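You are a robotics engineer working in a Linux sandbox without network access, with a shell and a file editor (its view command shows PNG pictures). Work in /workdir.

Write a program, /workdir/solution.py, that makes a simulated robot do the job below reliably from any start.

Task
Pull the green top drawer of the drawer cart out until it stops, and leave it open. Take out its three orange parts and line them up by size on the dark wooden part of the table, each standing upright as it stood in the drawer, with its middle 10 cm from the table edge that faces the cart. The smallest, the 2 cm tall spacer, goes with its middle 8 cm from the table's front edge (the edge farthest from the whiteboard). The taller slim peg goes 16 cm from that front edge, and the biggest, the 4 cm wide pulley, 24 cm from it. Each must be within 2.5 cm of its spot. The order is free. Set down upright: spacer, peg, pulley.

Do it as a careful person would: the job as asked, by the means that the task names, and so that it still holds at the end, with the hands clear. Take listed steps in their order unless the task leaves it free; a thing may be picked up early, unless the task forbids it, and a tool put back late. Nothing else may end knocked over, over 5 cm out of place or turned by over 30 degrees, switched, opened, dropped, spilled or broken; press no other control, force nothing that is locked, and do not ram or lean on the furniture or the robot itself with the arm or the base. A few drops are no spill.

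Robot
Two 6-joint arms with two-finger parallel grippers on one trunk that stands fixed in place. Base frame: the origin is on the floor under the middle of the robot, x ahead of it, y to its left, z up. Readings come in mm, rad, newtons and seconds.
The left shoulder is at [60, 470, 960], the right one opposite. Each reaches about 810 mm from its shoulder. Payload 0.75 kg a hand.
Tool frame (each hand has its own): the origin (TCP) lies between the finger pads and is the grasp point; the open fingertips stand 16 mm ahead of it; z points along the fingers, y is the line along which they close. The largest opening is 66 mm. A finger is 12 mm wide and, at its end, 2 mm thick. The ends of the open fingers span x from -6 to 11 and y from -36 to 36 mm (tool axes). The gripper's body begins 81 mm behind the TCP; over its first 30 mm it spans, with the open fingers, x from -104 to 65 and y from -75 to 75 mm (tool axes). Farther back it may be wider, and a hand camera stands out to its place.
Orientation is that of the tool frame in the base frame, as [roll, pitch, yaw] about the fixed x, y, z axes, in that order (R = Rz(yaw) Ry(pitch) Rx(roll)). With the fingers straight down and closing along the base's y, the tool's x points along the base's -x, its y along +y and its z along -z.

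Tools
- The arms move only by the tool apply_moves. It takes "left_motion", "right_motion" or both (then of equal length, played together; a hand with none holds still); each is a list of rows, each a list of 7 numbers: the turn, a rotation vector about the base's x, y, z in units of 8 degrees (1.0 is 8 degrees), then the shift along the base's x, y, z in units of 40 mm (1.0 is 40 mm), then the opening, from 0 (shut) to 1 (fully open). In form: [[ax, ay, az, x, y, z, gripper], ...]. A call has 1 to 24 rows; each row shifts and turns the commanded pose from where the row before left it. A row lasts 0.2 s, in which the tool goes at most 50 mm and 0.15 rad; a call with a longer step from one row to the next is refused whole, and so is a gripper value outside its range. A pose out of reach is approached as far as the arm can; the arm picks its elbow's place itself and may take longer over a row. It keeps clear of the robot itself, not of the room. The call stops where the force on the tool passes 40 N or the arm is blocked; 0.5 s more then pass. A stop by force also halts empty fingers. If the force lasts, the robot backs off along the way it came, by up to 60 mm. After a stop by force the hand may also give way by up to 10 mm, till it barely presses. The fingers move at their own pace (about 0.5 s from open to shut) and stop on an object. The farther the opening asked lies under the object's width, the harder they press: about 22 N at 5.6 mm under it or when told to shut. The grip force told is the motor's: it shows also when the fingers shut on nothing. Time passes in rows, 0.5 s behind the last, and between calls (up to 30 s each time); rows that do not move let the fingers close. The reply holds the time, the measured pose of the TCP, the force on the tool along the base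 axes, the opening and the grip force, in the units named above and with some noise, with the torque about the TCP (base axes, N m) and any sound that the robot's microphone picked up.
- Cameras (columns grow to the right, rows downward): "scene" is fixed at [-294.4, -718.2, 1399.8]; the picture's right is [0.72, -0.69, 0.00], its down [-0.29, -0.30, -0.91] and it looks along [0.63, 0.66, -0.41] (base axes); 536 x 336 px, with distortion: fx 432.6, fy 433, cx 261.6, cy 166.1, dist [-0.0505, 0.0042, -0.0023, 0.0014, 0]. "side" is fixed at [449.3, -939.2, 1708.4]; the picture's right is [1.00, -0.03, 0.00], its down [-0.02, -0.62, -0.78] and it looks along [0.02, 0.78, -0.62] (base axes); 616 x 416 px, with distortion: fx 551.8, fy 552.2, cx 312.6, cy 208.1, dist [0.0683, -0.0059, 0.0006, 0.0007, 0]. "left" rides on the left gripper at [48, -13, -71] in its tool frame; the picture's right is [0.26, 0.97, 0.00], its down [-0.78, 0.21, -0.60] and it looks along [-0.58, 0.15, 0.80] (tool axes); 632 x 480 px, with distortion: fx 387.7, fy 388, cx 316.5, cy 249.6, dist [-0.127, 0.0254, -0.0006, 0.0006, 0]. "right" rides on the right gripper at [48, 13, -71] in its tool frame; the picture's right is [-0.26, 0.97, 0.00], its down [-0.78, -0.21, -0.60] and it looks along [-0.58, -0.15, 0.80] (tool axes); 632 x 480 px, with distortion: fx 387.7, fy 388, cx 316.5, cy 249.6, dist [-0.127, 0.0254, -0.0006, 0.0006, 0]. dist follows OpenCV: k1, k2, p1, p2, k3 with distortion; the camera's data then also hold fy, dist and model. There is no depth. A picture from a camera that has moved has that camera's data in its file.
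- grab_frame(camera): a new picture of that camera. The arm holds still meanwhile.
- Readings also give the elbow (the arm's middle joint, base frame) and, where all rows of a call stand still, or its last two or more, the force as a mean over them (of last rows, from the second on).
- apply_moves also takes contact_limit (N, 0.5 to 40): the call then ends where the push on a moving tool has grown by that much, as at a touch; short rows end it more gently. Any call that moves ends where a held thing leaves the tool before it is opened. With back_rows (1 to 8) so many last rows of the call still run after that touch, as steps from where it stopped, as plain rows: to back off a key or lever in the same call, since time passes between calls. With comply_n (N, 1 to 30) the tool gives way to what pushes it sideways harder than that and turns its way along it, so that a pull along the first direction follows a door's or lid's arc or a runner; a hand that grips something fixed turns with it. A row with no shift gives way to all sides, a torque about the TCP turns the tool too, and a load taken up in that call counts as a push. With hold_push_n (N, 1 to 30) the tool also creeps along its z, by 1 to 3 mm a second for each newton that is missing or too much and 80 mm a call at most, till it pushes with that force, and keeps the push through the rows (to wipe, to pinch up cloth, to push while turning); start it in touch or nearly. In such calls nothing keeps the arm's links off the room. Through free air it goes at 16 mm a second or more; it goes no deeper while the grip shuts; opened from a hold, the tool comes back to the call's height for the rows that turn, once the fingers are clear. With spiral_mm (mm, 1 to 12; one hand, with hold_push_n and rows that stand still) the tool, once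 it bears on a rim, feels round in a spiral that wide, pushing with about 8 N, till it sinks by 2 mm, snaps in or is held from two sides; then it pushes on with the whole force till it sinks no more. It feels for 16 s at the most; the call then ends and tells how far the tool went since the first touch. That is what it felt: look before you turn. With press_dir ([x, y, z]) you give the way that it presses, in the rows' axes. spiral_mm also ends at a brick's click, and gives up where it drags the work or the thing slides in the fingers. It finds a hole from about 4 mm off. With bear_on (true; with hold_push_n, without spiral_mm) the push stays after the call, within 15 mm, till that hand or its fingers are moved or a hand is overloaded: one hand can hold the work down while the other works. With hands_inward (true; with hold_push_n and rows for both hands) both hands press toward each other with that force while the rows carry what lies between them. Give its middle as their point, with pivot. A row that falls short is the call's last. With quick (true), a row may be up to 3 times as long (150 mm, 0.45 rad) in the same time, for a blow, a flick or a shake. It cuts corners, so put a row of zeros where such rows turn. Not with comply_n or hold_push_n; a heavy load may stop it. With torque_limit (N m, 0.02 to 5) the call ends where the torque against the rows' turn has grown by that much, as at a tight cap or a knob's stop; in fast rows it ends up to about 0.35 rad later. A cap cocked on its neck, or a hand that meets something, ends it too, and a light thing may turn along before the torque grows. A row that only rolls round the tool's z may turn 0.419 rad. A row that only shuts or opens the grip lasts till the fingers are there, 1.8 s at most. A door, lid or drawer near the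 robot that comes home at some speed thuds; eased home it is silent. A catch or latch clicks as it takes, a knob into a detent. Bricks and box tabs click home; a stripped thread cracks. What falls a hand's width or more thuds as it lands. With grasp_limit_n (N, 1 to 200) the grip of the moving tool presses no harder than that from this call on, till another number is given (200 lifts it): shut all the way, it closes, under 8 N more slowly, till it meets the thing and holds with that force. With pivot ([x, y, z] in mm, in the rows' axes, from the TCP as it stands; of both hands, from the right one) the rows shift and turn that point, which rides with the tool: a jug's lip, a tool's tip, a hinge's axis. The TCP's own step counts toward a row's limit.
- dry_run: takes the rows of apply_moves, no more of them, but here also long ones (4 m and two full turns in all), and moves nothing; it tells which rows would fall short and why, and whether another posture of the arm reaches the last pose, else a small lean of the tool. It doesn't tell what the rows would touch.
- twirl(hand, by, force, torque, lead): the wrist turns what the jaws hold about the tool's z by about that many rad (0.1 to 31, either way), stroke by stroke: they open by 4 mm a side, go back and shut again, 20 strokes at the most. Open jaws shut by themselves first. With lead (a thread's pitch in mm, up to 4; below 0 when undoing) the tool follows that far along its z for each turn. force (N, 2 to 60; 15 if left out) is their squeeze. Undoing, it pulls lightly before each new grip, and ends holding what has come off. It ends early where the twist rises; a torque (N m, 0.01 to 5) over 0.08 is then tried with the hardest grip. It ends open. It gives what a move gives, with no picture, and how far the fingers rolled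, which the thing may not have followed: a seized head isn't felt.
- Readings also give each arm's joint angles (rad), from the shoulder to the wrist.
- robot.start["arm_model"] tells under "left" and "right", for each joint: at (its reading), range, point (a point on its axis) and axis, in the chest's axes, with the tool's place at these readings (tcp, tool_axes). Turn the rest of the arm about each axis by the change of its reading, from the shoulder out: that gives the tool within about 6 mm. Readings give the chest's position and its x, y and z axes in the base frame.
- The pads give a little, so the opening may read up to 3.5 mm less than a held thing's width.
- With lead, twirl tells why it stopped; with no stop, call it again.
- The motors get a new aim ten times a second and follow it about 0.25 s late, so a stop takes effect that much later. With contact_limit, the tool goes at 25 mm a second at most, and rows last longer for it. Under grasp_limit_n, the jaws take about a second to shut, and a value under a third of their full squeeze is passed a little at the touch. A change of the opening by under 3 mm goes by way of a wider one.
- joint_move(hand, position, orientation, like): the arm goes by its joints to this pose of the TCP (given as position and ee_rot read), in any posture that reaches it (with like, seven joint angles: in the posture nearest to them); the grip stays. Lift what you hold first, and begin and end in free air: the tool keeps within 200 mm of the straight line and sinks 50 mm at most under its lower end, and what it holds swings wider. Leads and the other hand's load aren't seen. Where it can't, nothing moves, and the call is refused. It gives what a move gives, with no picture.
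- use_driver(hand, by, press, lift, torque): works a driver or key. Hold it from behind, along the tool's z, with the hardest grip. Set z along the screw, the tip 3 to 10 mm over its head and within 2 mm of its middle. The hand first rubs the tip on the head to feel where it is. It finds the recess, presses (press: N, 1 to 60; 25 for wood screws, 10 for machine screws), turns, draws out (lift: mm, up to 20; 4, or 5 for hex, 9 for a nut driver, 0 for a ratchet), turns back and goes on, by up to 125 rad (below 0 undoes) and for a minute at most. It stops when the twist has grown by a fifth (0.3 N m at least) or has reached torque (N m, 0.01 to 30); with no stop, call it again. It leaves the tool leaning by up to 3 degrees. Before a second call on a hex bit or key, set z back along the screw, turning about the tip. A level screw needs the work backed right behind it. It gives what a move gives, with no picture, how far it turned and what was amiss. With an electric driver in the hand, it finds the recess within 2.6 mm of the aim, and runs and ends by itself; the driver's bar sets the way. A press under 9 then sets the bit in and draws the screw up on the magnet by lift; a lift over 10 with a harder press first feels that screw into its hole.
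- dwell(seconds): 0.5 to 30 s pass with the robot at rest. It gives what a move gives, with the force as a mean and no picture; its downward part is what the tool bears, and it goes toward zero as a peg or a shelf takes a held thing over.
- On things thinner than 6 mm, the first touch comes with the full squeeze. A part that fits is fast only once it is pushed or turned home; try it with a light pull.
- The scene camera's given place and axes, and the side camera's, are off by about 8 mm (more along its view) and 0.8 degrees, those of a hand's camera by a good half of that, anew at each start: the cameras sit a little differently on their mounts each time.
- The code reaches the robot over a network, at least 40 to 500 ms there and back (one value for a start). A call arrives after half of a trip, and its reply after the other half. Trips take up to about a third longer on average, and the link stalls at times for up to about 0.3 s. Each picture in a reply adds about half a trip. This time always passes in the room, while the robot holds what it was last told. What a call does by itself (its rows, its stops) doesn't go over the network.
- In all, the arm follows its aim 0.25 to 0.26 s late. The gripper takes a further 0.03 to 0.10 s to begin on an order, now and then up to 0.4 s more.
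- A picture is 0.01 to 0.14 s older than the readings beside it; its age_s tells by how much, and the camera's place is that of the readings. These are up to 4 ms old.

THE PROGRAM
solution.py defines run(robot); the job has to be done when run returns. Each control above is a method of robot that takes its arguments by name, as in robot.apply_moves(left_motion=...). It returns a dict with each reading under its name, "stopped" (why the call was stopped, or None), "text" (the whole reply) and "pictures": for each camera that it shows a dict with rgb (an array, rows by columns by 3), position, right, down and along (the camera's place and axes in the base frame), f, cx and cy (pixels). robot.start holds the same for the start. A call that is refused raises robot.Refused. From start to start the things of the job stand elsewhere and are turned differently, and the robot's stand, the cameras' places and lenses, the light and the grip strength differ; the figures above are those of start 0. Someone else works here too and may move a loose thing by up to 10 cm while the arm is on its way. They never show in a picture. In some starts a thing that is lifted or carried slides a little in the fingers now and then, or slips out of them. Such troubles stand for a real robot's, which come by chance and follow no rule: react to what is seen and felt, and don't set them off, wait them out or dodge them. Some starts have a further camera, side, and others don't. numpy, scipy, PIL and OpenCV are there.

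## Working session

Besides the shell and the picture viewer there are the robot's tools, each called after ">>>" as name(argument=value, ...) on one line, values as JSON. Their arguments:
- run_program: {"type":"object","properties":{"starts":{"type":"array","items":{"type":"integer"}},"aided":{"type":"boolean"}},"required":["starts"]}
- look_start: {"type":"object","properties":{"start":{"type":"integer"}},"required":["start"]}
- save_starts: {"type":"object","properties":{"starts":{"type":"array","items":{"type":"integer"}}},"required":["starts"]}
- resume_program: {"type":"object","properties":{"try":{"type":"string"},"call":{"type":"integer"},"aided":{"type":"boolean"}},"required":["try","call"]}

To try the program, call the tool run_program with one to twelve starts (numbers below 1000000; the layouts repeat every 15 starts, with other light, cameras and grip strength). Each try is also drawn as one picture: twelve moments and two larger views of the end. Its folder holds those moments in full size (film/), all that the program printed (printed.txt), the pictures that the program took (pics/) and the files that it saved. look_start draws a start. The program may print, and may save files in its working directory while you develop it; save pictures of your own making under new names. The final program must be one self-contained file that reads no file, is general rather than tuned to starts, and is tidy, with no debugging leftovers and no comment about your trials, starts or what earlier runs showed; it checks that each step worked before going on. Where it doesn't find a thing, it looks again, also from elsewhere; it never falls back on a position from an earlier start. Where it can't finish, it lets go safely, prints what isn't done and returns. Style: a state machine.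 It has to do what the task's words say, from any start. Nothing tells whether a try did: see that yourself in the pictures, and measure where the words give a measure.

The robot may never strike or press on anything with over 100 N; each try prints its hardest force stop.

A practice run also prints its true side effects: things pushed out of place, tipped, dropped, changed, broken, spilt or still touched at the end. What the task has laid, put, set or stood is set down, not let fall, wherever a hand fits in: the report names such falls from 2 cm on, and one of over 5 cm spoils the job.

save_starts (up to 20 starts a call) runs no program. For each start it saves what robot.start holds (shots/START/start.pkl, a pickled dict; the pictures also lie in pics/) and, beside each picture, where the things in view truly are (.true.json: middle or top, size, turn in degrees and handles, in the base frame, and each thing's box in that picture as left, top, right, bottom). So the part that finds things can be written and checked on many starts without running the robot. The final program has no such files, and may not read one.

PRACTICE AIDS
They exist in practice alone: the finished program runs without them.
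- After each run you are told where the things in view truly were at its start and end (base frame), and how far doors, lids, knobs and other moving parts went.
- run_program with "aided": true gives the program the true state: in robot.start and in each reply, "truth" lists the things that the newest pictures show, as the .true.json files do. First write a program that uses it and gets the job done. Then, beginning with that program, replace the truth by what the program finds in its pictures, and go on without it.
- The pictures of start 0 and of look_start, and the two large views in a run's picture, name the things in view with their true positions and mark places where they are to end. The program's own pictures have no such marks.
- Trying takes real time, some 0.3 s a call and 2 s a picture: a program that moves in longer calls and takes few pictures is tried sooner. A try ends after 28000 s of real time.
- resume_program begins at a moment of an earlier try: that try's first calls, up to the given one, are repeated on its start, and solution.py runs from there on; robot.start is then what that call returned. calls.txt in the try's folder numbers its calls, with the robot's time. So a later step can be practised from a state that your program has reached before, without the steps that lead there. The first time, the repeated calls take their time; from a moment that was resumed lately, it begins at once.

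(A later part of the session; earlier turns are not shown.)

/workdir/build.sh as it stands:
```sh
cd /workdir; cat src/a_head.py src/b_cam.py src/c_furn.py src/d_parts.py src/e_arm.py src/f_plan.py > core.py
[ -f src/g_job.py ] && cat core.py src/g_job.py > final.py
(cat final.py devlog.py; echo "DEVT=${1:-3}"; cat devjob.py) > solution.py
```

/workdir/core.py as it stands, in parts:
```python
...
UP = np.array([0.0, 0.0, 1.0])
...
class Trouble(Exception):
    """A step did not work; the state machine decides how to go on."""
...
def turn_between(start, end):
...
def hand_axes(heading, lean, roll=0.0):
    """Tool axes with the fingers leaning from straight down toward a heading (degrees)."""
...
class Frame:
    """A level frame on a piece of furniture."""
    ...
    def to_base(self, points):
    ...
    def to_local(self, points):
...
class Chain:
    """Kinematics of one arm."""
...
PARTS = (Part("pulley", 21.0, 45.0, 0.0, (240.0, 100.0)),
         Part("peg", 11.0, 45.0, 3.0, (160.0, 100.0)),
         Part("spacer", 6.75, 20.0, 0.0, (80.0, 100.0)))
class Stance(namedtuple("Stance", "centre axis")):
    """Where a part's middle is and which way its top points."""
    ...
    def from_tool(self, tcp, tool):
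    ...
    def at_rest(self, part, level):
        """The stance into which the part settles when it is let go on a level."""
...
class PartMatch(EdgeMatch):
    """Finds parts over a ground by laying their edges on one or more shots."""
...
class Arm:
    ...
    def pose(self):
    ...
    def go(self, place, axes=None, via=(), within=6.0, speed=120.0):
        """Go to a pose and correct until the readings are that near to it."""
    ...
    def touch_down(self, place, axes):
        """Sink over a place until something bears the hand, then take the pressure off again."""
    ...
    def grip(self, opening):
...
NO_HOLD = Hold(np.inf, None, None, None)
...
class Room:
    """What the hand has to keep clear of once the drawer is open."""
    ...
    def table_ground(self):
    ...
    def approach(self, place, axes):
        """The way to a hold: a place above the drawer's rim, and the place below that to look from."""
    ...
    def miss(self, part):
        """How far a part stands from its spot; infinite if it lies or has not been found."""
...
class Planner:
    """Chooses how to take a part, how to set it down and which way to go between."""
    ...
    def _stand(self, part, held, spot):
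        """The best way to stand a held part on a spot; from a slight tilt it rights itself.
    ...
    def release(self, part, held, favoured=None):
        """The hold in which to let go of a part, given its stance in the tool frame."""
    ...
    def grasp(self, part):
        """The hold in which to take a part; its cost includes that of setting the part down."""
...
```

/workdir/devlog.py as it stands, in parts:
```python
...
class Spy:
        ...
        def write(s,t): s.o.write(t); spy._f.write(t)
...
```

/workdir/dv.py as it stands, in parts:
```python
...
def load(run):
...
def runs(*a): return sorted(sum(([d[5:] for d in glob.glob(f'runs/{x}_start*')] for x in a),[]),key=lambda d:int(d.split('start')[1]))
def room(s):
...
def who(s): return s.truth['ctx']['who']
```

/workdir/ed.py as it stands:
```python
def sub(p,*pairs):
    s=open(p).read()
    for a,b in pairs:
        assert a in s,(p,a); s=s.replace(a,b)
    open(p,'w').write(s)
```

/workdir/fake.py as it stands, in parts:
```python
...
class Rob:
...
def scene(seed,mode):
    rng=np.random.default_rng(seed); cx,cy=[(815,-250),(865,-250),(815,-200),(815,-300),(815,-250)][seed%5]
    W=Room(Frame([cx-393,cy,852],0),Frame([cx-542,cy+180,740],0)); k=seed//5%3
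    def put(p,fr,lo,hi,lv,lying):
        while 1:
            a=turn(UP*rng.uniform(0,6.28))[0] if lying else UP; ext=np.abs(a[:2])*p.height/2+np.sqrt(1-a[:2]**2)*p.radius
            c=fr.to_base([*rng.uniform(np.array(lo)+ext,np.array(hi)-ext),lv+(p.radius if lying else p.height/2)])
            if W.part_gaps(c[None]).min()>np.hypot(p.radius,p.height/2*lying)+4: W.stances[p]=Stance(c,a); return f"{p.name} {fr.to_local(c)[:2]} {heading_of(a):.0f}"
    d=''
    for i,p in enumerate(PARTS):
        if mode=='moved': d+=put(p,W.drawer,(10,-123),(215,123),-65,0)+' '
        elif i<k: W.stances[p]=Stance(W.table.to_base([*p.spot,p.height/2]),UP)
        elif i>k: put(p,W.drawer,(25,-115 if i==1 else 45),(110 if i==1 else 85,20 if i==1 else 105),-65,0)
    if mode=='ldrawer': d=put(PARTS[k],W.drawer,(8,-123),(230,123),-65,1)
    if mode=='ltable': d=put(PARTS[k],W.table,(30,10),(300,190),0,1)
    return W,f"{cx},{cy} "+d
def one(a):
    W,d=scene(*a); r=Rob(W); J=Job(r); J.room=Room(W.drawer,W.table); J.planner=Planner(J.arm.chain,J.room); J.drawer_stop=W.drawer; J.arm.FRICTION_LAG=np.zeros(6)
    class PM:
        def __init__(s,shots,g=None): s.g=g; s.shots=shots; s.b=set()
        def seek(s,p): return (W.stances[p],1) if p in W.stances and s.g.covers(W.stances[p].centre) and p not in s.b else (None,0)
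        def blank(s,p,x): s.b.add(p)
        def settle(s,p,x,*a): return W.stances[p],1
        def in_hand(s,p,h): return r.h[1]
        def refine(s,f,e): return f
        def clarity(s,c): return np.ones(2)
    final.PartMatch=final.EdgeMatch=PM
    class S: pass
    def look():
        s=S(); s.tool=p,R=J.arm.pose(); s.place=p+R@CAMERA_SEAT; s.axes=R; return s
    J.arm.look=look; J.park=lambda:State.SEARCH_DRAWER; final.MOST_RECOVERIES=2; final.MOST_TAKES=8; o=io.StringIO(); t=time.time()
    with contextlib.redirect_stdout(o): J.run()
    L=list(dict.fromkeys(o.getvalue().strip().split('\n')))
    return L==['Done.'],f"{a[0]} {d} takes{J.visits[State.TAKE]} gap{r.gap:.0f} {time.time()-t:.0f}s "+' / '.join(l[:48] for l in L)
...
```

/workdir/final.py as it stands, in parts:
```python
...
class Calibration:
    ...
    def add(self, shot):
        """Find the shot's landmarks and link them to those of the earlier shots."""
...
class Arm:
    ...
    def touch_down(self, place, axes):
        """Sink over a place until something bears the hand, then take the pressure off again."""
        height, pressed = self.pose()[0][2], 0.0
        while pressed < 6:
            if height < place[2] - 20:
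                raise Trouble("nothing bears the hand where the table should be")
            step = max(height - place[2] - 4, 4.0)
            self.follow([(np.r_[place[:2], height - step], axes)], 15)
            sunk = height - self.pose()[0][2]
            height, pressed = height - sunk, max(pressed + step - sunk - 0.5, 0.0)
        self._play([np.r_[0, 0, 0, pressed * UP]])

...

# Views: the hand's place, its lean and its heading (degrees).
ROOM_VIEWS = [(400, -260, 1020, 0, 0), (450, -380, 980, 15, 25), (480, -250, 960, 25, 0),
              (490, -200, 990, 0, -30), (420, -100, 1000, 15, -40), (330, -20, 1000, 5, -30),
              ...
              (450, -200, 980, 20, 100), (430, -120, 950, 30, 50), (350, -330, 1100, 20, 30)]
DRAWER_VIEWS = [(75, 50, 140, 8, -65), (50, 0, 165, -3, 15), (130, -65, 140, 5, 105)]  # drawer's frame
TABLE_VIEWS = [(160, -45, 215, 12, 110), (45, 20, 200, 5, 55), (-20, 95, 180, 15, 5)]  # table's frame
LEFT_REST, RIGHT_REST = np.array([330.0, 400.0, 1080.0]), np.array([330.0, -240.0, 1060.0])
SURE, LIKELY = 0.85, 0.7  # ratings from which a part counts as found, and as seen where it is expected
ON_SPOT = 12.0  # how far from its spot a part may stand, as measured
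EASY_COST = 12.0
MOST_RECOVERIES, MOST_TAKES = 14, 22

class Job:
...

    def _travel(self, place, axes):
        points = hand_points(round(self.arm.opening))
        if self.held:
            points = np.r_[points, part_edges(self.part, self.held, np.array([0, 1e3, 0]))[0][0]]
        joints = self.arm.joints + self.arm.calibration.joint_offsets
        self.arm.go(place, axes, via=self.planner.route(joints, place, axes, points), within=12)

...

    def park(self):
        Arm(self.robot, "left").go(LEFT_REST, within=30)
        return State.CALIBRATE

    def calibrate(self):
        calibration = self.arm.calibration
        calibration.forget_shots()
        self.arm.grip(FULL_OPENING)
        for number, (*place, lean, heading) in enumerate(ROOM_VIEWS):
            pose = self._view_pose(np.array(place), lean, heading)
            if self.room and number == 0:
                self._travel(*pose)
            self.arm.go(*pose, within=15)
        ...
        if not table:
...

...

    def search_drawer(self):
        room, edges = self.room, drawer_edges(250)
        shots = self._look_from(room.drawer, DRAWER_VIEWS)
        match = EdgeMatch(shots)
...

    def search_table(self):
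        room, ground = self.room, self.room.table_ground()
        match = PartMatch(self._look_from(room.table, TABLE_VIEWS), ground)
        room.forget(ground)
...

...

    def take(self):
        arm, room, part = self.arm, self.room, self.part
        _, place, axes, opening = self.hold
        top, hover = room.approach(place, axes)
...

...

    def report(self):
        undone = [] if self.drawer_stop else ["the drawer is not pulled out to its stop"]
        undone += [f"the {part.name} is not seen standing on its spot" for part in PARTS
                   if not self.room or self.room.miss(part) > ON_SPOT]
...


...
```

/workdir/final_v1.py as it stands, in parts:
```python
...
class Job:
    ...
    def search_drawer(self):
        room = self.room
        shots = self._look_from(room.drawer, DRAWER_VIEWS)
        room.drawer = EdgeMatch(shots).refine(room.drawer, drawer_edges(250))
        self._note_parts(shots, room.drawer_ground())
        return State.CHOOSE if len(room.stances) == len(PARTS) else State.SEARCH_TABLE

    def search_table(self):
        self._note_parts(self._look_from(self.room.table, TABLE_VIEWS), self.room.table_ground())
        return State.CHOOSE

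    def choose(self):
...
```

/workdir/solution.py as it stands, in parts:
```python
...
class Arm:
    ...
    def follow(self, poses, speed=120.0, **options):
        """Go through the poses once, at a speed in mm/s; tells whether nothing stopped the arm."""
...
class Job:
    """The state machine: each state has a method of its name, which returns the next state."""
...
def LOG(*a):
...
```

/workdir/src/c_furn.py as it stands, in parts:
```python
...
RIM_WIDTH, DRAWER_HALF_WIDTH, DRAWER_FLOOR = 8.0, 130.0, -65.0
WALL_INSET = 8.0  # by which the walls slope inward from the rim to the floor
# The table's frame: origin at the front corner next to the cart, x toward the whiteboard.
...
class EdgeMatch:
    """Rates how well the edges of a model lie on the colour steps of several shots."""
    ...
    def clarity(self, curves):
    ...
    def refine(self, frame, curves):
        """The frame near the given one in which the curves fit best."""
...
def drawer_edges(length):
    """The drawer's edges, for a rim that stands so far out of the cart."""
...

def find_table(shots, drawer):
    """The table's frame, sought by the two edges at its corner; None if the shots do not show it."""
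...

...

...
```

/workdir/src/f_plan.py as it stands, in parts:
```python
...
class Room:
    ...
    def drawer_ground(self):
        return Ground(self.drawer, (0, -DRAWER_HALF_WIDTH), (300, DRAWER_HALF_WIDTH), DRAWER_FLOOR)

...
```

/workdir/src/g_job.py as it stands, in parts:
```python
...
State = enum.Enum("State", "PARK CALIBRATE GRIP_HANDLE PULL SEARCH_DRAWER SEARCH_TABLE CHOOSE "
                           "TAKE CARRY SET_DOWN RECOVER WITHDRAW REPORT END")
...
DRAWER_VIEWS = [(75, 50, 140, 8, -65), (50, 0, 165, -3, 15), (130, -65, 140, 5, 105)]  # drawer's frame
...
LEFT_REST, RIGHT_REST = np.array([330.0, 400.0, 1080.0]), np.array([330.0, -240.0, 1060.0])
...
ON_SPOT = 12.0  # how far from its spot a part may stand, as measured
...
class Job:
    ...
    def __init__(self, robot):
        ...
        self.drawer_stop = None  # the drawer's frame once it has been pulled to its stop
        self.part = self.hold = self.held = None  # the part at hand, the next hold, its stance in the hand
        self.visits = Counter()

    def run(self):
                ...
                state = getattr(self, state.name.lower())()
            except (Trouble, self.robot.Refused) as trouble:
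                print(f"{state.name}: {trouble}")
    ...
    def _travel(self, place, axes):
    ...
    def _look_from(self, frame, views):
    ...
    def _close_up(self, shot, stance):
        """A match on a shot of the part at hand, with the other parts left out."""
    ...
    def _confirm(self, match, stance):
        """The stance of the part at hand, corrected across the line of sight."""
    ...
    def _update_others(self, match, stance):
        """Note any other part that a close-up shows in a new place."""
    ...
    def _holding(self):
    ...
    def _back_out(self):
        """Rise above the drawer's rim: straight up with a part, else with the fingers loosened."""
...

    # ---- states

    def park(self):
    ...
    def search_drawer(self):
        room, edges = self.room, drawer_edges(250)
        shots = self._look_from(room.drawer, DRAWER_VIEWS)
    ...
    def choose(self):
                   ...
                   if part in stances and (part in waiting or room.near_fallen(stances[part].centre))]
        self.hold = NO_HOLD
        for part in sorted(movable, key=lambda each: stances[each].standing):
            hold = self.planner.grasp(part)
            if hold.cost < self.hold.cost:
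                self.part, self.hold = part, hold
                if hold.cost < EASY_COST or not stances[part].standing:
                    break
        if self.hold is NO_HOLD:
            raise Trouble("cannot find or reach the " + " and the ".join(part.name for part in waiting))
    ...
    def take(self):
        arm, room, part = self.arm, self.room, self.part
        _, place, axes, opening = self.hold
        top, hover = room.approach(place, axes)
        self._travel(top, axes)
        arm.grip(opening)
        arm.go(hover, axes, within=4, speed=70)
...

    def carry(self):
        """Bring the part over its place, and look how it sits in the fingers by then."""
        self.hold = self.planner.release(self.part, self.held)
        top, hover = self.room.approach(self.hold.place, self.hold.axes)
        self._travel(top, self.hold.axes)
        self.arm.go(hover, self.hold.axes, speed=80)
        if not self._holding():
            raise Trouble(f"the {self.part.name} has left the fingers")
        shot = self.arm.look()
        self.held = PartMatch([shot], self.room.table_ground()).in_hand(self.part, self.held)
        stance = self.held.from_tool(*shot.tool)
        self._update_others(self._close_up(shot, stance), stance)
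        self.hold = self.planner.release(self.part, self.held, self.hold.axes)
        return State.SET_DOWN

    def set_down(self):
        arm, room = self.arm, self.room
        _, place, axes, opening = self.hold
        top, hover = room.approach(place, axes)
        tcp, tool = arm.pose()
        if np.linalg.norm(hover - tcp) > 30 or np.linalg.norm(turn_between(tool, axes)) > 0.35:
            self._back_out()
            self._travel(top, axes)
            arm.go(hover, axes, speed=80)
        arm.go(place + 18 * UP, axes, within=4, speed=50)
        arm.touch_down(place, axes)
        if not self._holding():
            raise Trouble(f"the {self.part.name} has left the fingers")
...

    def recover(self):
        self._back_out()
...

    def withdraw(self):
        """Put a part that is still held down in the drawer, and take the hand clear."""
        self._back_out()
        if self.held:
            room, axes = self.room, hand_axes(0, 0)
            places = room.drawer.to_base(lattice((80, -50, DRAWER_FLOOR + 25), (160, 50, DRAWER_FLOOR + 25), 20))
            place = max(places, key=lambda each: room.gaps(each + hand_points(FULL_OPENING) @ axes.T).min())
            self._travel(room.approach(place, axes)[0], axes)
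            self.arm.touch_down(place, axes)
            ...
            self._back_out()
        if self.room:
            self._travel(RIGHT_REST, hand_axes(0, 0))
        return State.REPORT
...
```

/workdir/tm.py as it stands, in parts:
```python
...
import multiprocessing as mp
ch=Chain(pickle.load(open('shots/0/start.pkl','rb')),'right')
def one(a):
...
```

View /workdir/v/a.png

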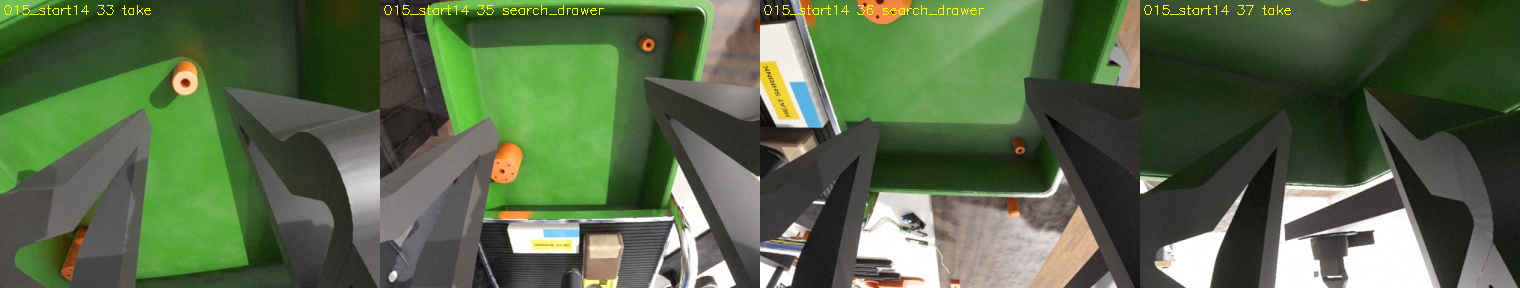

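```bash
cd /workdir && python3 - <<'E'
from ed import sub
sub('src/f_plan.py',('(0, -DRAWER_HALF_WIDTH), (300, DRAWER_HALF_WIDTH)','(0, -DRAWER_HALF_WIDTH), (OPEN_LENGTH, DRAWER_HALF_WIDTH)'))
sub('src/c_furn.py',('WALL_INSET = 8.0','OPEN_LENGTH = 240.0  # how much of the open drawer stands clear of the cart\nWALL_INSET = 8.0'))
sub('src/g_job.py',('drawer_edges(250)','drawer_edges(OPEN_LENGTH)'))
E
sh build.sh 5; cat > td.py <<'E'
import os; os.environ['OMP_NUM_THREADS']='1'
from dv import *
import multiprocessing as mp
def one(r):
    S=load(r); G=[s for s in S if who(s)=='search_drawer'][3:6]; D=room(G[0]).drawer; o=r[9:]
    for d in (0,6,10,15,25,40,80):
        m=EdgeMatch(G); F=Frame(D.to_base([-d,0,0]),D.yaw); N=m.refine(F,drawer_edges(OPEN_LENGTH)); o+=f' {d}:{F.to_local(N.origin)[0]:.0f}/{m.clarity(N.to_base(drawer_edges(0))).mean():.2f}'
    return o
if __name__=='__main__':
    for o in mp.Pool().imap(one,runs(*sys.argv[1:])): print(o)
E
python3 td.py 013
```

```text
23 0:-1/0.77 6:5/0.77 10:9/0.77 15:14/0.77 25:6/0.24 40:3/0.19 80:3/0.06
24 0:-0/0.81 6:6/0.81 10:1/0.48 15:15/0.80 25:2/0.26 40:3/0.18 80:8/0.08
25 0:-0/0.65 6:6/0.65 10:10/0.65 15:15/0.65 25:2/0.19 40:4/0.17 80:6/0.01
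27 0:0/0.82 6:6/0.82 10:10/0.81 15:15/0.81 25:1/0.26 40:1/0.22 80:7/0.06
28 0:0/0.77 6:6/0.77 10:1/0.50 15:15/0.76 25:1/0.24 40:4/0.19 80:14/0.17
30 0:0/0.80 6:6/0.80 10:10/0.79 15:15/0.79 25:4/0.25 40:2/0.23 80:7/0.11
31 0:0/0.76 6:6/0.76 10:10/0.76 15:15/0.75 25:-0/0.29 40:7/0.21 80:5/0.03
32 0:-0/0.79 6:6/0.79 10:10/0.79 15:15/0.79 25:-0/0.24 40:2/0.23 80:0/0.10
33 0:0/0.73 6:6/0.74 10:10/0.74 15:15/0.74 25:1/0.21 40:7/0.19 80:6/0.08
34 0:0/0.70 6:6/0.70 10:10/0.70 15:15/0.70 25:1/0.25 40:7/0.20 80:7/0.03
```

```bash
cd /workdir && python3 - <<'E'
from ed import sub
sub('src/c_furn.py',('''def find_table(''','''def follow_drawer(shots, drawer):
    """The frame of the drawer that was pulled out, wherever it now stands on its runners."""
    match, front = EdgeMatch(shots), drawer_edges(0)
    frames = [Frame(drawer.to_base((slide, 0, 0)), drawer.yaw) for slide in np.arange(-10, OPEN_LENGTH, 2)]
    clearest = max(frames, key=lambda frame: match.clarity(frame.to_base(front)).mean())
    return match.refine(clearest, drawer_edges(OPEN_LENGTH))


def find_table('''))
sub('src/g_job.py',('''        room, edges = self.room, drawer_edges(OPEN_LENGTH)
        shots = self._look_from(room.drawer, DRAWER_VIEWS)
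        match = EdgeMatch(shots)
        room.drawer = match.refine(room.drawer, edges)
        front = match.clarity(room.drawer.to_base(drawer_edges(0))).mean()
        if front < 0.3 or self.drawer_stop.to_local(room.drawer.origin)[0] > 7:
            self.drawer_stop = None
            raise Trouble("the drawer is not at its stop")
''','''        room = self.room
        shots = self._look_from(room.drawer, DRAWER_VIEWS)
        room.drawer = follow_drawer(shots, room.drawer)
        pushed_in = self.drawer_stop.to_local(room.drawer.origin)[0]
        if pushed_in > 5:
            self.drawer_stop = None
            raise Trouble("the drawer is not at its stop")
        if pushed_in < 0:
            self.drawer_stop = room.drawer
'''),
('''        self.part = self.hold = self.held = None  # the part at hand, the next hold, its stance in the hand
''','''        self.part = self.held = None  # the part at hand, and its stance in the tool frame while it is held
        self.grasp = self.release = NO_HOLD  # the holds in which it is taken and let go
'''),
('self.hold = NO_HOLD\n        for part in sorted','self.grasp = NO_HOLD\n        for part in sorted'),
('''            if hold.cost < self.hold.cost:
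                self.part, self.hold = part, hold
''','''            if hold.cost < self.grasp.cost:
                self.part, self.grasp = part, hold
'''),('if self.hold is NO_HOLD','if self.grasp is NO_HOLD'),
('''        _, place, axes, opening = self.hold
        top, hover = room.approach(place, axes)
        self._travel(top, axes)
''','''        _, place, axes, opening = self.grasp
        top, hover = room.approach(place, axes)
        self._travel(top, axes)
'''),
('''    # ---- states
''','''    def _bring_over(self, hold):
        top, hover = self.room.approach(hold.place, hold.axes)
        self._travel(top, hold.axes)
        self.arm.go(hover, hold.axes, speed=80)

    def _let_go(self, hold):
        """Lower the held part until it rests, open and draw back; returns the part's stance."""
        self.arm.go(hold.place + 18 * UP, hold.axes, within=4, speed=50)
        self.arm.touch_down(hold.place, hold.axes)
        if not self._holding():
            raise Trouble(f"the {self.part.name} has left the fingers")
        stance, self.held = self.held.from_tool(*self.arm.pose()), None
        self.arm.grip(hold.opening)
        self.arm.go(self.room.approach(hold.place, hold.axes)[1], hold.axes, speed=50)
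        return stance

    # ---- states
'''))
s=open('src/g_job.py').read()
a=s.index('    def carry(self):'); b=s.index('    def recover(self):')
s=s[:a]+'''    def carry(self):
        """Bring the part over its place, and look how it sits in the fingers by then."""
        room, part = self.room, self.part
        planned = self.planner.release(part, self.held)
        self._bring_over(planned)
        if not self._holding():
            raise Trouble(f"the {part.name} has left the fingers")
        shot = self.arm.look()
        self.held = PartMatch([shot], room.table_ground()).in_hand(part, self.held)
        stance = self.held.from_tool(*shot.tool)
        self._update_others(self._close_up(shot, stance), stance)
        self.release = self.planner.release(part, self.held, planned.axes)
        shift, swing = self.release.place - planned.place, turn_between(planned.axes, self.release.axes)
        if np.linalg.norm(shift) > 30 or np.linalg.norm(swing) > 0.35:
            self._back_out()
            self._bring_over(self.release)
        return State.SET_DOWN

    def set_down(self):
        """Set the part down and look whether it stands."""
        arm, room, part = self.arm, self.room, self.part
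        stance = room.stances[part] = self._let_go(self.release).at_rest(part, room.table.origin[2])
        room.stances[part] = self._confirm(self._close_up(arm.look(), stance), stance)
        arm.go(room.approach(self.release.place, self.release.axes)[0], within=12)
        return State.SEARCH_DRAWER if room.miss(part) <= ON_SPOT else State.SEARCH_TABLE

'''+s[b:]
a=s.index('    def withdraw(self):'); b=s.index('        if self.room:\n            self._travel(RIGHT_REST')
s=s[:a]+'''    def withdraw(self):
        """Put a part that is still held back where it was taken, and take the hand clear."""
        self._back_out()
        if self.held:
            self._bring_over(self.grasp)
            self._let_go(self.grasp)
            self._back_out()
'''+s[b:]
s=s.replace("except (Trouble, self.robot.Refused) as trouble","except (Trouble, self.robot.Refused, ValueError, cv2.error) as trouble")
open('src/g_job.py','w').write(s)
sub('fake.py',('final.PartMatch=final.EdgeMatch=PM','final.PartMatch=PM; final.follow_drawer=lambda s,d:d'),
("        if mode=='moved':","        if mode=='stand': d+=put(p,W.drawer,*[((79,-55),(190,120)),((17,-123),(120,25)),((24,40),(88,110))][i],-65,0)+' '\n        elif mode=='moved':"),
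("    W=Room(","    if mode=='stand': cx,cy=[(765,-250),(865,-200),(865,-300),(815,-150),(815,-350),(915,-250),(765,-200),(765,-300),(865,-350),(915,-300)][seed%10]\n    W=Room("))
E
grep -n "self.hold\b" src/*.py; sh build.sh 5; python3 -c "
from dv import *
w=0
for r in runs('010','013'):
    S=[s for s in load(r) if who(s)=='search_drawer']
    for i in (0,9):
        D=room(S[i]).drawer; F=Frame(D.to_base([-10*(i>0),0,0]),D.yaw); print(round(F.to_local(follow_drawer(S[i:i+3],F).origin)[0]),end=' ')
"; echo; timeout 500 python3 fake.py stand 0 20 v | sed 's/  */ /g' | cut -c1-170
```

```text
1 10 0 10 -2 10 -2 10 -4 10 -3 10 -1 10 -2 10 -3 10 -1 10 -3 10 -1 10 0 10 -2 10 1 10 -2 10 
0 765,-250 pulley [144. 2.] 0 peg [ 31. -110.] 0 spacer [72. 98.] 0 takes3 gap3 17s Done.
1 865,-200 pulley [135. 92.] 0 peg [40. 8.] 0 spacer [46. 71.] 0 takes3 gap6 47s CHOOSE: cannot find or reach the pulley / Not done: the pulley is not seen standing on it
2 865,-300 pulley [118. 6.] 0 peg [ 94. -100.] 0 spacer [61. 88.] 0 takes3 gap8 10s Done.
3 815,-150 pulley [106. -3.] 0 peg [ 93. -39.] 0 spacer [36. 71.] 0 takes3 gap6 54s CHOOSE: cannot find or reach the pulley / Not done: the pulley is not seen standing on
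4 815,-350 pulley [165. 34.] 0 peg [ 107. -102.] 0 spacer [61. 68.] 0 takes3 gap8 8s Done.
5 915,-250 pulley [156. 73.] 0 peg [ 70. -76.] 0 spacer [33. 68.] 0 takes3 gap5 72s CHOOSE: cannot find or reach the pulley / Not done: the pulley is not seen standing on
6 765,-200 pulley [137. 12.] 0 peg [ 58. -65.] 0 spacer [81. 83.] 0 takes3 gap8 10s Done.
7 765,-300 pulley [143. 85.] 0 peg [ 91. -84.] 0 spacer [46. 96.] 0 takes3 gap7 7s Done.
8 865,-350 pulley [123. 97.] 0 peg [ 54. -13.] 0 spacer [75. 69.] 0 takes3 gap8 11s Done.
9 915,-300 pulley [160. 4.] 0 peg [ 77. -14.] 0 spacer [67. 98.] 0 takes3 gap4 26s Done.
10 765,-250 pulley [166. -6.] 0 peg [ 95. -93.] 0 spacer [57. 54.] 0 takes3 gap8 11s Done.
11 865,-200 pulley [109. 32.] 0 peg [ 77. -108.] 0 spacer [38. 99.] 0 takes3 gap4 65s CHOOSE: cannot find or reach the pulley / Not done: the pulley is not seen standing 
12 865,-300 pulley [117. 92.] 0 peg [ 43. -89.] 0 spacer [48. 60.] 0 takes3 gap6 14s Done.
13 815,-150 pulley [160. 80.] 0 peg [ 94. -79.] 0 spacer [ 35. 100.] 0 takes3 gap6 70s CHOOSE: cannot find or reach the pulley / Not done: the pulley is not seen standing
14 815,-350 pulley [157. 14.] 0 peg [85. -4.] 0 spacer [63. 78.] 0 takes3 gap8 14s Done.
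15 915,-250 pulley [148. 75.] 0 peg [ 56. -106.] 0 spacer [60. 55.] 0 takes3 gap4 71s CHOOSE: cannot find or reach the pulley / Not done: the pulley is not seen standing 
16 765,-200 pulley [139. 23.] 0 peg [ 36. -68.] 0 spacer [62. 48.] 0 takes3 gap8 12s Done.
17 765,-300 pulley [158. -13.] 0 peg [ 73. -66.] 0 spacer [42. 69.] 0 takes3 gap8 11s Done.
18 865,-350 pulley [128. 61.] 0 peg [ 51. -102.] 0 spacer [80. 79.] 0 takes3 gap6 11s Done.
19 915,-300 pulley [129. 89.] 0 peg [ 50. -104.] 0 spacer [46. 87.] 0 takes3 gap6 17s Done.
14 clean
```

```bash
cd /workdir && cat > tr.py <<'E'
from dv import *
ch=Chain(pickle.load(open('shots/0/start.pkl','rb')),'right'); p=PARTS[0]
for cx,cy in [(815,-200),(865,-200),(815,-150),(915,-250)]:
  R=Room(Frame([cx-393,cy,852],0),Frame([cx-542,cy+180,740],0)); P=Planner(ch,R)
  for off in (0,10):
    o=f'{cx},{cy} off{off}'
    for lean in (37,43,49,55,61,-50,-60):
        A=hand_axes(0,lean); o+=f' l{lean}:'+'/'.join(f"{P._stand(p,Stance(np.array(s),UP@A),np.array(p.spot)-off*.707).cost:.0f}" for s in ((2.5,0,3),(-.5,0,10),(-10,0,10)))
    print(o.replace('inf','-'))
E
python3 tr.py
```

```text
815,-200 off0 l37:6/5/3 l43:5/3/5 l49:7/5/4 l55:10/4/5 l61:13/7/7 l-50:7/7/6 l-60:21/17/7
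815,-200 off10 l37:2/2/3 l43:5/2/3 l49:5/5/6 l55:7/8/8 l61:10/10/10 l-50:9/5/3 l-60:12/10/8
865,-200 off0 l37:-/-/- l43:-/-/- l49:-/-/- l55:-/-/- l61:-/-/- l-50:-/-/- l-60:-/-/-
865,-200 off10 l37:-/-/- l43:-/-/- l49:-/-/- l55:-/-/- l61:-/-/- l-50:-/-/- l-60:-/-/-
815,-150 off0 l37:-/-/- l43:-/-/- l49:-/-/- l55:-/-/- l61:-/-/- l-50:-/-/- l-60:-/-/-
815,-150 off10 l37:-/-/- l43:-/-/- l49:-/-/- l55:-/-/- l61:-/-/- l-50:-/-/- l-60:-/-/-
915,-250 off0 l37:-/-/- l43:-/-/- l49:-/-/- l55:-/-/- l61:-/-/- l-50:-/-/- l-60:-/-/-
915,-250 off10 l37:-/-/- l43:-/-/- l49:-/-/- l55:-/-/- l61:-/-/- l-50:-/-/- l-60:-/-/-
```

```bash
cd /workdir && cat > devpush.py <<'E'

_sd=Job.set_down; _P=[]
def set_down(self):
    r=_sd(self)
    if not _P:
        _P.append(1); a,D=self.arm,self.room.drawer; A=hand_axes(0,15,90); a.grip(0)
        self._travel(D.to_base([-50,0,60]),A); a.go(D.to_base([-50,0,2]),A); a.follow([(D.to_base([0,0,2]),A)],20); a.go(D.to_base([-30,0,60]),A); print('staged push')
    return r
Job.set_down=set_down
_carry=Job.carry
def carry(self):
    if self.part.name=='spacer': raise Trouble('staged')
    return _carry(self)
Job.carry=carry
E
sh build.sh 3; cat devpush.py >> solution.py; python3 -c "import solution"
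```

```text
(no output)
```

>>> run_program(starts=[9,11], aided=true)

```text
start 9: the program ran to its end; ended at 585 s after 314 calls; force stops 0; side effects: none; picture: runs/016_start9/film.png
truly, at the start (base frame, mm): green cart drawer middle [815.0, -300.0, 800.0], slid to 26.0 (shut 0.0, open 260.0); long printed spacer middle [735.0, -215.0, 797.0], turned -151.0 degrees; work table top [763.0, 490.0, 740.0], turned -90.0 degrees; solid printed peg middle [740.0, -288.0, 809.0], turned -132.0 degrees; printed pulley middle [798.0, -217.0, 809.0], turned -80.0 degrees; heat shrink pack middle [717.0, -340.0, 872.0], turned -90.0 degrees; voltage converter board middle [657.0, 76.0, 748.0], turned 118.0 degrees; sticky note block middle [653.0, -225.0, 727.0], turned -82.0 degrees; bus adapter board middle [662.0, 130.0, 746.0], turned -29.0 degrees; bus adapter board middle [661.0, 180.0, 746.0], turned 164.0 degrees; signal wire middle [594.0, 284.0, 741.0]; signal wire middle [596.0, 286.0, 741.0]
truly, at the end (base frame, mm): green cart drawer middle [581.0, -300.0, 800.0], slid to 259.6 (shut 0.0, open 260.0); long printed spacer middle [502.0, -215.0, 797.0], turned -153.0 degrees; work table top [763.0, 490.0, 740.0], turned -90.0 degrees; solid printed peg middle [435.0, -19.0, 762.0], turned 175.0 degrees; printed pulley middle [515.0, -20.0, 762.0], turned -132.0 degrees; printed mount block middle [550.0, 470.0, 748.0], turned -87.0 degrees; printed mount block middle [550.0, 535.0, 748.0], turned -95.0 degrees; heat shrink pack middle [717.0, -340.0, 872.0], turned -90.0 degrees
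truly, parts that move: green cart drawer slides from 0 (shut) to 260 (open) mm: 26 at the start, 26 to 260 on the way, 259.6 at the end; upper maroon cart drawer slides from 0 (shut) to 260 (open) mm: 112 at the start, 112 to 112 on the way, 112 at the end; lower maroon cart drawer slides from 0 (shut) to 260 (open) mm: 60 at the start, 60 to 60 on the way, 60 at the end; block three brass insert slides from 0 (shut) to 4 (open) mm: 0 at the start, 0 to 0 on the way, 0 at the end; block two brass insert slides from 0 (shut) to 4 (open) mm: 0 at the start, 0 to 0 on the way, 0 at the end; orange cart drawer slides from 0 (shut) to 260 (open) mm: 0 at the start, 0 to 0 on the way, 0 at the end; block one brass insert slides from 0 (shut) to 4 (open) mm: 0 at the start, 0 to 0 on the way, 0 at the end
staged push
SEARCH_DRAWER: the drawer is not at its stop
CARRY: staged
CARRY: staged
CARRY: staged
Not done: the spacer is not seen standing on its spot.

start 11: the program ran to its end; ended at 544 s after 309 calls; force stops 0; side effects: none; picture: runs/016_start11/film.png
truly, at the start (base frame, mm): green cart drawer middle [815.0, -200.0, 800.0], slid to 26.0 (shut 0.0, open 260.0); work table top [763.0, 590.0, 740.0], turned -90.0 degrees; solid printed peg middle [752.0, -259.0, 809.0], turned -156.0 degrees; heat shrink pack middle [717.0, -240.0, 872.0], turned -90.0 degrees; voltage converter board middle [657.0, 176.0, 748.0], turned 118.0 degrees; sticky note block middle [653.0, -125.0, 727.0], turned -82.0 degrees
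truly, at the end (base frame, mm): green cart drawer middle [584.0, -200.0, 800.0], slid to 256.5 (shut 0.0, open 260.0); long printed spacer middle [461.0, -103.0, 797.0], turned -29.0 degrees; work table top [763.0, 590.0, 740.0], turned -90.0 degrees; solid printed peg middle [433.0, 77.0, 762.0], turned -50.0 degrees; printed pulley middle [512.0, 80.0, 762.0], turned -86.0 degrees; heat shrink pack middle [717.0, -240.0, 872.0], turned -90.0 degrees; signal wire middle [594.0, 384.0, 741.0]; signal wire middle [596.0, 386.0, 741.0]; printed mount block middle [550.0, 570.0, 748.0], turned -87.0 degrees
truly, parts that move: green cart drawer slides from 0 (shut) to 260 (open) mm: 26 at the start, 26 to 260 on the way, 256.5 at the end; upper maroon cart drawer slides from 0 (shut) to 260 (open) mm: 112 at the start, 112 to 112 on the way, 112 at the end; lower maroon cart drawer slides from 0 (shut) to 260 (open) mm: 60 at the start, 60 to 60 on the way, 60 at the end; orange cart drawer slides from 0 (shut) to 260 (open) mm: 0 at the start, 0 to 0 on the way, 0 at the end; yellow cart drawer slides from 0 (shut) to 260 (open) mm: 0 at the start, 0 to 0 on the way, 0 at the end; block three brass insert slides from 0 (shut) to 4 (open) mm: 0 at the start, 0 to 0 on the way, 0 at the end
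staged push
SEARCH_DRAWER: the drawer is not at its stop
CARRY: staged
CARRY: staged
CARRY: staged
Not done: the spacer is not seen standing on its spot.
```

```bash
cd /workdir && python3 -c "
from dv import *
for r in runs('016','014'):
  l=None; o=r
  for i,s in enumerate(load(r)):
    t=s.truth['green cart drawer']['now']
    if t!=l: l=t; o+=f' {i}:{who(s)}:{t}'
  print(o,i)
"; grep "withdraw\|_let_go" runs/016_start11/spy.txt | tail -16 | grep -v "rest<" | sed 's/ q\[.*//' | cut -c1-130
```

```text
014_start1 0:calibrate:26.0 16:search_drawer:260.0 20:search_drawer:259.9 49
014_start2 0:calibrate:26.0 16:search_drawer:260.0 58
014_start3 0:calibrate:26.0 16:search_drawer:260.0 20:carry:259.9 42:carry:260.0 61
014_start8 0:calibrate:26.0 16:search_drawer:260.0 20:carry:259.9 32:search_drawer:260.0 71
016_start9 0:calibrate:26.0 16:search_drawer:260.0 20:carry:259.9 22:search_drawer:232.1 41:search_drawer:260.0 53
014_start9 0:calibrate:26.0 16:search_drawer:260.0 46
014_start10 0:calibrate:26.0 16:search_drawer:260.0 52
016_start11 0:calibrate:26.0 16:search_drawer:260.0 22:search_drawer:230.3 41:search_drawer:260.0 53
294 519.3 go<_bring_over<withdraw 1r [ 2.2  2.4 -3.5]  p[469.4, -117.9, 847.9] F[-18.2, -11.0, 1.1] o12.4/24.3
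295 520.8 go<_let_go<withdraw 4r [-15.   21.8 -26.9]  p[456.5, -95.5, 825.1] F[3.5, 0.9, 4.7] o12.4/24.2
296 522.6 touch_down<_let_go<withdraw 5r [  3.4   2.4 -11.6]  p[455.6, -94.7, 809.9] F[-13.9, -9.5, 4.2] o12.4/24.1
297 523.7 touch_down<_let_go<withdraw 2r [-1.4 -3.4 -7.3]  p[457.1, -94.5, 807.1] F[3.8, 1.8, 5.5] o12.4/23.9
298 524.8 touch_down<_let_go<withdraw 2r [ 2.6  1.4 -1. ]  p[457.0, -94.6, 804.4] F[-13.7, -8.7, 6.8] o12.4/24.6
299 526.1 touch_down<_let_go<withdraw 2r [ 0.4 -1.3 -4.1]  p[457.4, -94.5, 804.3] F[-14.4, -10.7, 10.6] o12.4/24.6
300 527.3 touch_down<_let_go<withdraw 2r [-2.  -0.5 -3.7]  p[458.7, -94.4, 804.0] F[-14.8, -10.6, 11.5] o12.4/23.8
301 528.2 touch_down<_let_go<withdraw<g 1r [0. 0. 8.]  p[458.6, -94.5, 804.2] F[-10.5, -5.1, 3.8] o12.4/23.7
303 530.8 grip<g<_let_go<withdraw 2r [0. 0. 0.]  p[458.4, -96.2, 804.5] F[-14.1, -10.2, 5.2] o25.5/0.4
304 532.7 go<_let_go<withdraw 6r [ 14.7 -19.1  61.6]  p[467.3, -115.5, 841.4] F[-1.9, 0.5, -7.9] o25.4/0.1
305 533.7 go<_let_go<withdraw 1r [ 0. -2.  5.]  p[470.3, -117.6, 850.1] F[20.8, 11.0, -3.4] o25.4/0.0
307 536.2 grip<g<_back_out<withdraw 2r [0. 0. 0.]  p[470.1, -117.9, 850.6] F[17.1, 9.4, -4.2] o33.4/0.1
308 537.8 go<_back_out<withdraw 4r [ 0.8  2.  51.3]  p[471.7, -116.2, 897.4] F[-0.8, -0.3, -7.7] o33.4/0.0
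309 543.4 go<_travel<withdraw 24r [-133.4 -118.1  156.3]  p[345.5, -228.7, 1069.8] F[9.4, 6.8, 0.0] o33.4/0.1
```

```bash
cd /workdir && python3 - <<'E'
from ed import sub
sub('src/e_arm.py',('''        height, pressed = self.pose()[0][2], 0.0
        while pressed < 6:
            if height < place[2] - 20:
                raise Trouble("nothing bears the hand where the table should be")
            step = max(height - place[2] - 4, 4.0)
            self.follow([(np.r_[place[:2], height - step], axes)], 15)
            sunk = height - self.pose()[0][2]
            height, pressed = height - sunk, max(pressed + step - sunk - 0.5, 0.0)
''','''        aim, pressed = place + 4 * UP, 0.0
        while pressed < 6:
            if aim[2] < place[2] - 24:
                raise Trouble("nothing bears the hand where the ground should be")
            self.follow([(aim, axes)], 15)
            tcp, axes = self.pose()
            aim, pressed = tcp - 4 * UP, max(pressed + tcp[2] - aim[2] - 0.5, 0.0)
'''))
sub('src/g_job.py',('''    def park(self):
''','''    def park(self):
        """Take the left hand out of the way."""
'''),('''    def calibrate(self):
''','''    def calibrate(self):
        """Look round the room, calibrate the arm, and find the drawer and the table."""
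'''),('''    def search_drawer(self):
''','''    def search_drawer(self):
        """Check that the drawer is still at its stop, and find the parts in it."""
'''),('''    def search_table(self):
''','''    def search_table(self):
        """Find the parts on the table, wherever they were meant to be."""
'''),('''    def take(self):
''','''    def take(self):
        """Look at the part from close by, grasp it and lift it."""
'''),('''    def recover(self):
''','''    def recover(self):
        """Get clear, then go on with what is in the hand or look at everything anew."""
'''),('''    def report(self):
''','''    def report(self):
        """Print what is not done, if anything."""
'''),('''    def _travel(self, place, axes):
''','''    def _travel(self, place, axes):
        """Go to a pose in free air on a way that keeps the hand and its load clear."""
'''),('EASY_COST = 12.0\n','EASY_COST = 12.0  # a grasp that costs less is taken without weighing up the other parts\n'),
('''# Views: the hand's place, its lean and its heading (degrees).
''','''# Views: the hand's place (in the base's, drawer's or table's frame), its lean and its heading (degrees).
'''),("  # drawer's frame\n","\n"),("  # table's frame\n","\n"))
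E
sh build.sh 8; awk 'length>116{print FILENAME": "FNR": "length}' final.py; python3 - <<'E'
import re,collections
s=open('/workdir/final.py').read(); import tokenize,io,keyword,builtins
c=collections.Counter(t.string for t in tokenize.generate_tokens(io.StringIO(s).readline) if t.type==1)
import ast
T=ast.parse(s); defs=set()
for n in ast.walk(T):
    if isinstance(n,(ast.FunctionDef,ast.ClassDef)): defs.add(n.name)
    if isinstance(n,ast.Name) and isinstance(n.ctx,ast.Store): defs.add(n.id)
    if isinstance(n,ast.Attribute) and isinstance(n.ctx,ast.Store): defs.add(n.attr)
    if isinstance(n,ast.alias): defs.add(n.asname or n.name)
    if isinstance(n,ast.arg): defs.add(n.arg)
print([d for d in defs if c[d]==1])
for f in ast.walk(T):
    if isinstance(f,ast.FunctionDef):
        st={n.id for n in ast.walk(f) if isinstance(n,ast.Name) and isinstance(n.ctx,ast.Store)}|{a.arg for a in f.args.args}; ld={n.id for n in ast.walk(f) if isinstance(n,ast.Name) and isinstance(n.ctx,ast.Load)}
        if st-ld-{'_','self'}: print(f.name,st-ld)
E
cat > devdrop.py <<'E'

_carry=Job.carry; _DROP={}
def carry(self):
    if not _DROP:
        n=int(abs(self.robot.start['right_position'][0]*10+self.robot.start['left_position'][1]*70)); rng=np.random.default_rng(n)
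        _DROP.update(part=PARTS[rng.integers(3)],where=rng.choice(['drawer','table']))
    if _DROP['part'] is self.part:
        _DROP['part']=None; a=self.arm
        if _DROP['where']=='table':
            h=self.planner.release(self.part,self.held); top,hov=self.room.approach(h.place,h.axes); self._travel(top,h.axes); a.go(hov+20*UP,h.axes)
        a.grip(a.opening+5); a.grip(0); LOG('DROPPED',self.part.name,_DROP['where']); print('staged drop:',self.part.name,_DROP['where'])
    return _carry(self)
Job.carry=carry
E
cat devdrop.py >> solution.py; python3 -c "import solution"; wc -l final.py
```

```text
final.py: 855: 120
['search_table', 'pull', 'choose', 'grip_handle', 'search_drawer', 'park', 'recover', 'withdraw', 'take', 'set_down', 'carry', 'report', 'calibrate']
1314 final.py
```

>>> run_program(starts=[4,13,16,18], aided=true)

```text
start 4: the program ran to its end; ended at 554 s after 275 calls; force stops 0; side effects: none; picture: runs/017_start4/film.png
truly, at the start (base frame, mm): green cart drawer middle [815.0, -200.0, 800.0], slid to 26.0 (shut 0.0, open 260.0); work table top [763.0, 590.0, 740.0], turned -90.0 degrees; solid printed peg middle [756.0, -292.0, 809.0], turned 64.0 degrees; printed pulley middle [795.0, -176.0, 809.0], turned 54.0 degrees; heat shrink pack middle [717.0, -240.0, 872.0], turned -90.0 degrees; voltage converter board middle [657.0, 176.0, 748.0], turned 118.0 degrees; sticky note block middle [653.0, -125.0, 727.0], turned -82.0 degrees; bus adapter board middle [662.0, 230.0, 746.0], turned -29.0 degrees
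truly, at the end (base frame, mm): green cart drawer middle [581.0, -200.0, 800.0], slid to 260.0 (shut 0.0, open 260.0); work table top [763.0, 590.0, 740.0], turned -90.0 degrees; solid printed peg middle [435.0, 81.0, 762.0], turned -165.0 degrees; printed pulley middle [516.0, 82.0, 762.0], turned -2.0 degrees; heat shrink pack middle [717.0, -240.0, 872.0], turned -90.0 degrees; block three brass insert middle [550.0, 570.0, 757.0], slid to 0.0 (shut 0.0, open 4.0); printed mount block middle [550.0, 570.0, 748.0], turned -87.0 degrees; signal wire middle [594.0, 384.0, 741.0]; signal wire middle [596.0, 386.0, 741.0]
truly, parts that move: green cart drawer slides from 0 (shut) to 260 (open) mm: 26 at the start, 26 to 260 on the way, 260 at the end; block three brass insert slides from 0 (shut) to 4 (open) mm: 0 at the start, 0 to 0 on the way, 0 at the end; upper maroon cart drawer slides from 0 (shut) to 260 (open) mm: 112 at the start, 112 to 112 on the way, 112 at the end; lower maroon cart drawer slides from 0 (shut) to 260 (open) mm: 60 at the start, 60 to 60 on the way, 60 at the end; orange cart drawer slides from 0 (shut) to 260 (open) mm: 0 at the start, 0 to 0 on the way, 0 at the end; yellow cart drawer slides from 0 (shut) to 260 (open) mm: 0 at the start, 0 to 0 on the way, 0 at the end
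staged drop: peg drawer
CARRY: the peg has left the fingers
Done.

start 13: the program ran to its end; ended at 574 s after 309 calls; force stops 0; side effects: spare knob tipped; picture: runs/017_start13/film.png
truly, at the start (base frame, mm): green cart drawer middle [815.0, -250.0, 800.0], slid to 26.0 (shut 0.0, open 260.0); work table top [763.0, 540.0, 740.0], turned -90.0 degrees; solid printed peg middle [764.0, -308.0, 809.0], turned -18.0 degrees; printed pulley middle [820.0, -204.0, 809.0], turned 59.0 degrees; voltage converter board middle [657.0, 126.0, 748.0], turned 118.0 degrees; heat shrink pack middle [717.0, -290.0, 872.0], turned -90.0 degrees; bus adapter board middle [662.0, 180.0, 746.0], turned -29.0 degrees; bus adapter board middle [661.0, 230.0, 746.0], turned 164.0 degrees; sticky note block middle [653.0, -175.0, 727.0], turned -82.0 degrees; signal wire middle [594.0, 334.0, 741.0]; signal wire middle [596.0, 336.0, 741.0]
truly, at the end (base frame, mm): 
truly, parts that move: green cart drawer slides from 0 (shut) to 260 (open) mm: 26 at the start, 26 to 260 on the way, 260 at the end; upper maroon cart drawer slides from 0 (shut) to 260 (open) mm: 112 at the start, 112 to 112 on the way, 112 at the end; lower maroon cart drawer slides from 0 (shut) to 260 (open) mm: 60 at the start, 60 to 60 on the way, 60 at the end; block three brass insert slides from 0 (shut) to 4 (open) mm: 0 at the start, 0 to 0 on the way, 0 at the end; orange cart drawer slides from 0 (shut) to 260 (open) mm: 0 at the start, 0 to 0 on the way, 0 at the end; yellow cart drawer slides from 0 (shut) to 260 (open) mm: 0 at the start, 0 to 0 on the way, 0 at the end
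staged drop: peg table
CARRY: the peg has left the fingers
Done.

start 16: the program ran to its end; ended at 484 s after 267 calls; force stops 0; side effects: none; picture: runs/017_start16/film.png
truly, at the start (base frame, mm): green cart drawer middle [815.0, -250.0, 800.0], slid to 26.0 (shut 0.0, open 260.0); work table top [763.0, 540.0, 740.0], turned -90.0 degrees; solid printed peg middle [722.0, -297.0, 809.0], turned 37.0 degrees; printed pulley middle [799.0, -236.0, 809.0], turned -2.0 degrees; heat shrink pack middle [717.0, -290.0, 872.0], turned -90.0 degrees; voltage converter board middle [657.0, 126.0, 748.0], turned 118.0 degrees; bus adapter board middle [662.0, 180.0, 746.0], turned -29.0 degrees
truly, at the end (base frame, mm): green cart drawer middle [581.0, -250.0, 800.0], slid to 260.0 (shut 0.0, open 260.0); long printed spacer middle [357.0, 33.0, 750.0], turned 65.0 degrees; work table top [763.0, 540.0, 740.0], turned -90.0 degrees; solid printed peg middle [436.0, 30.0, 762.0], turned 175.0 degrees; printed pulley middle [519.0, 33.0, 762.0], turned 64.0 degrees; printed mount block middle [550.0, 520.0, 748.0], turned -87.0 degrees; heat shrink pack middle [717.0, -290.0, 872.0], turned -90.0 degrees; signal wire middle [594.0, 334.0, 741.0]; signal wire middle [596.0, 336.0, 741.0]; printed mount block middle [550.0, 585.0, 748.0], turned -95.0 degrees
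truly, parts that move: green cart drawer slides from 0 (shut) to 260 (open) mm: 26 at the start, 26 to 260 on the way, 260 at the end; upper maroon cart drawer slides from 0 (shut) to 260 (open) mm: 112 at the start, 112 to 112 on the way, 112 at the end; lower maroon cart drawer slides from 0 (shut) to 260 (open) mm: 60 at the start, 60 to 60 on the way, 60 at the end; block three brass insert slides from 0 (shut) to 4 (open) mm: 0 at the start, 0 to 0 on the way, 0 at the end; block two brass insert slides from 0 (shut) to 4 (open) mm: 0 at the start, 0 to 0 on the way, 0 at the end; orange cart drawer slides from 0 (shut) to 260 (open) mm: 0 at the start, 0 to 0 on the way, 0 at the end
staged drop: spacer table
CARRY: the spacer has left the fingers
Done.

start 18: the program ran to its end; ended at 502 s after 264 calls; force stops 0; side effects: none; picture: runs/017_start18/film.png
truly, at the start (base frame, mm): green cart drawer middle [815.0, -250.0, 800.0], slid to 26.0 (shut 0.0, open 260.0); work table top [762.0, 540.0, 740.0], turned -90.0 degrees; solid printed peg middle [753.0, -339.0, 809.0], turned 27.0 degrees; voltage converter board middle [657.0, 126.0, 748.0], turned 118.0 degrees; heat shrink pack middle [717.0, -290.0, 872.0], turned -90.0 degrees; bus adapter board middle [662.0, 180.0, 746.0], turned -29.0 degrees; bus adapter board middle [661.0, 230.0, 746.0], turned 164.0 degrees; signal wire middle [594.0, 334.0, 741.0]; signal wire middle [596.0, 336.0, 741.0]
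truly, at the end (base frame, mm): green cart drawer middle [581.0, -250.0, 800.0], slid to 260.0 (shut 0.0, open 260.0); long printed spacer middle [356.0, 36.0, 750.0], turned 63.0 degrees; work table top [762.0, 540.0, 740.0], turned -90.0 degrees; solid printed peg middle [438.0, 32.0, 762.0], turned 147.0 degrees; printed pulley middle [515.0, 32.0, 762.0], turned 121.0 degrees; printed mount block middle [550.0, 520.0, 748.0], turned -87.0 degrees; heat shrink pack middle [717.0, -290.0, 872.0], turned -90.0 degrees; signal wire middle [594.0, 334.0, 741.0]; signal wire middle [596.0, 336.0, 741.0]; printed mount block middle [550.0, 585.0, 748.0], turned -95.0 degrees
truly, parts that move: green cart drawer slides from 0 (shut) to 260 (open) mm: 26 at the start, 26 to 260 on the way, 260 at the end; upper maroon cart drawer slides from 0 (shut) to 260 (open) mm: 112 at the start, 112 to 112 on the way, 112 at the end; lower maroon cart drawer slides from 0 (shut) to 260 (open) mm: 60 at the start, 60 to 60 on the way, 60 at the end; orange cart drawer slides from 0 (shut) to 260 (open) mm: 0 at the start, 0 to 0 on the way, 0 at the end; yellow cart drawer slides from 0 (shut) to 260 (open) mm: 0 at the start, 0 to 0 on the way, 0 at the end
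staged drop: spacer drawer
CARRY: the spacer has left the fingers
Done.
```

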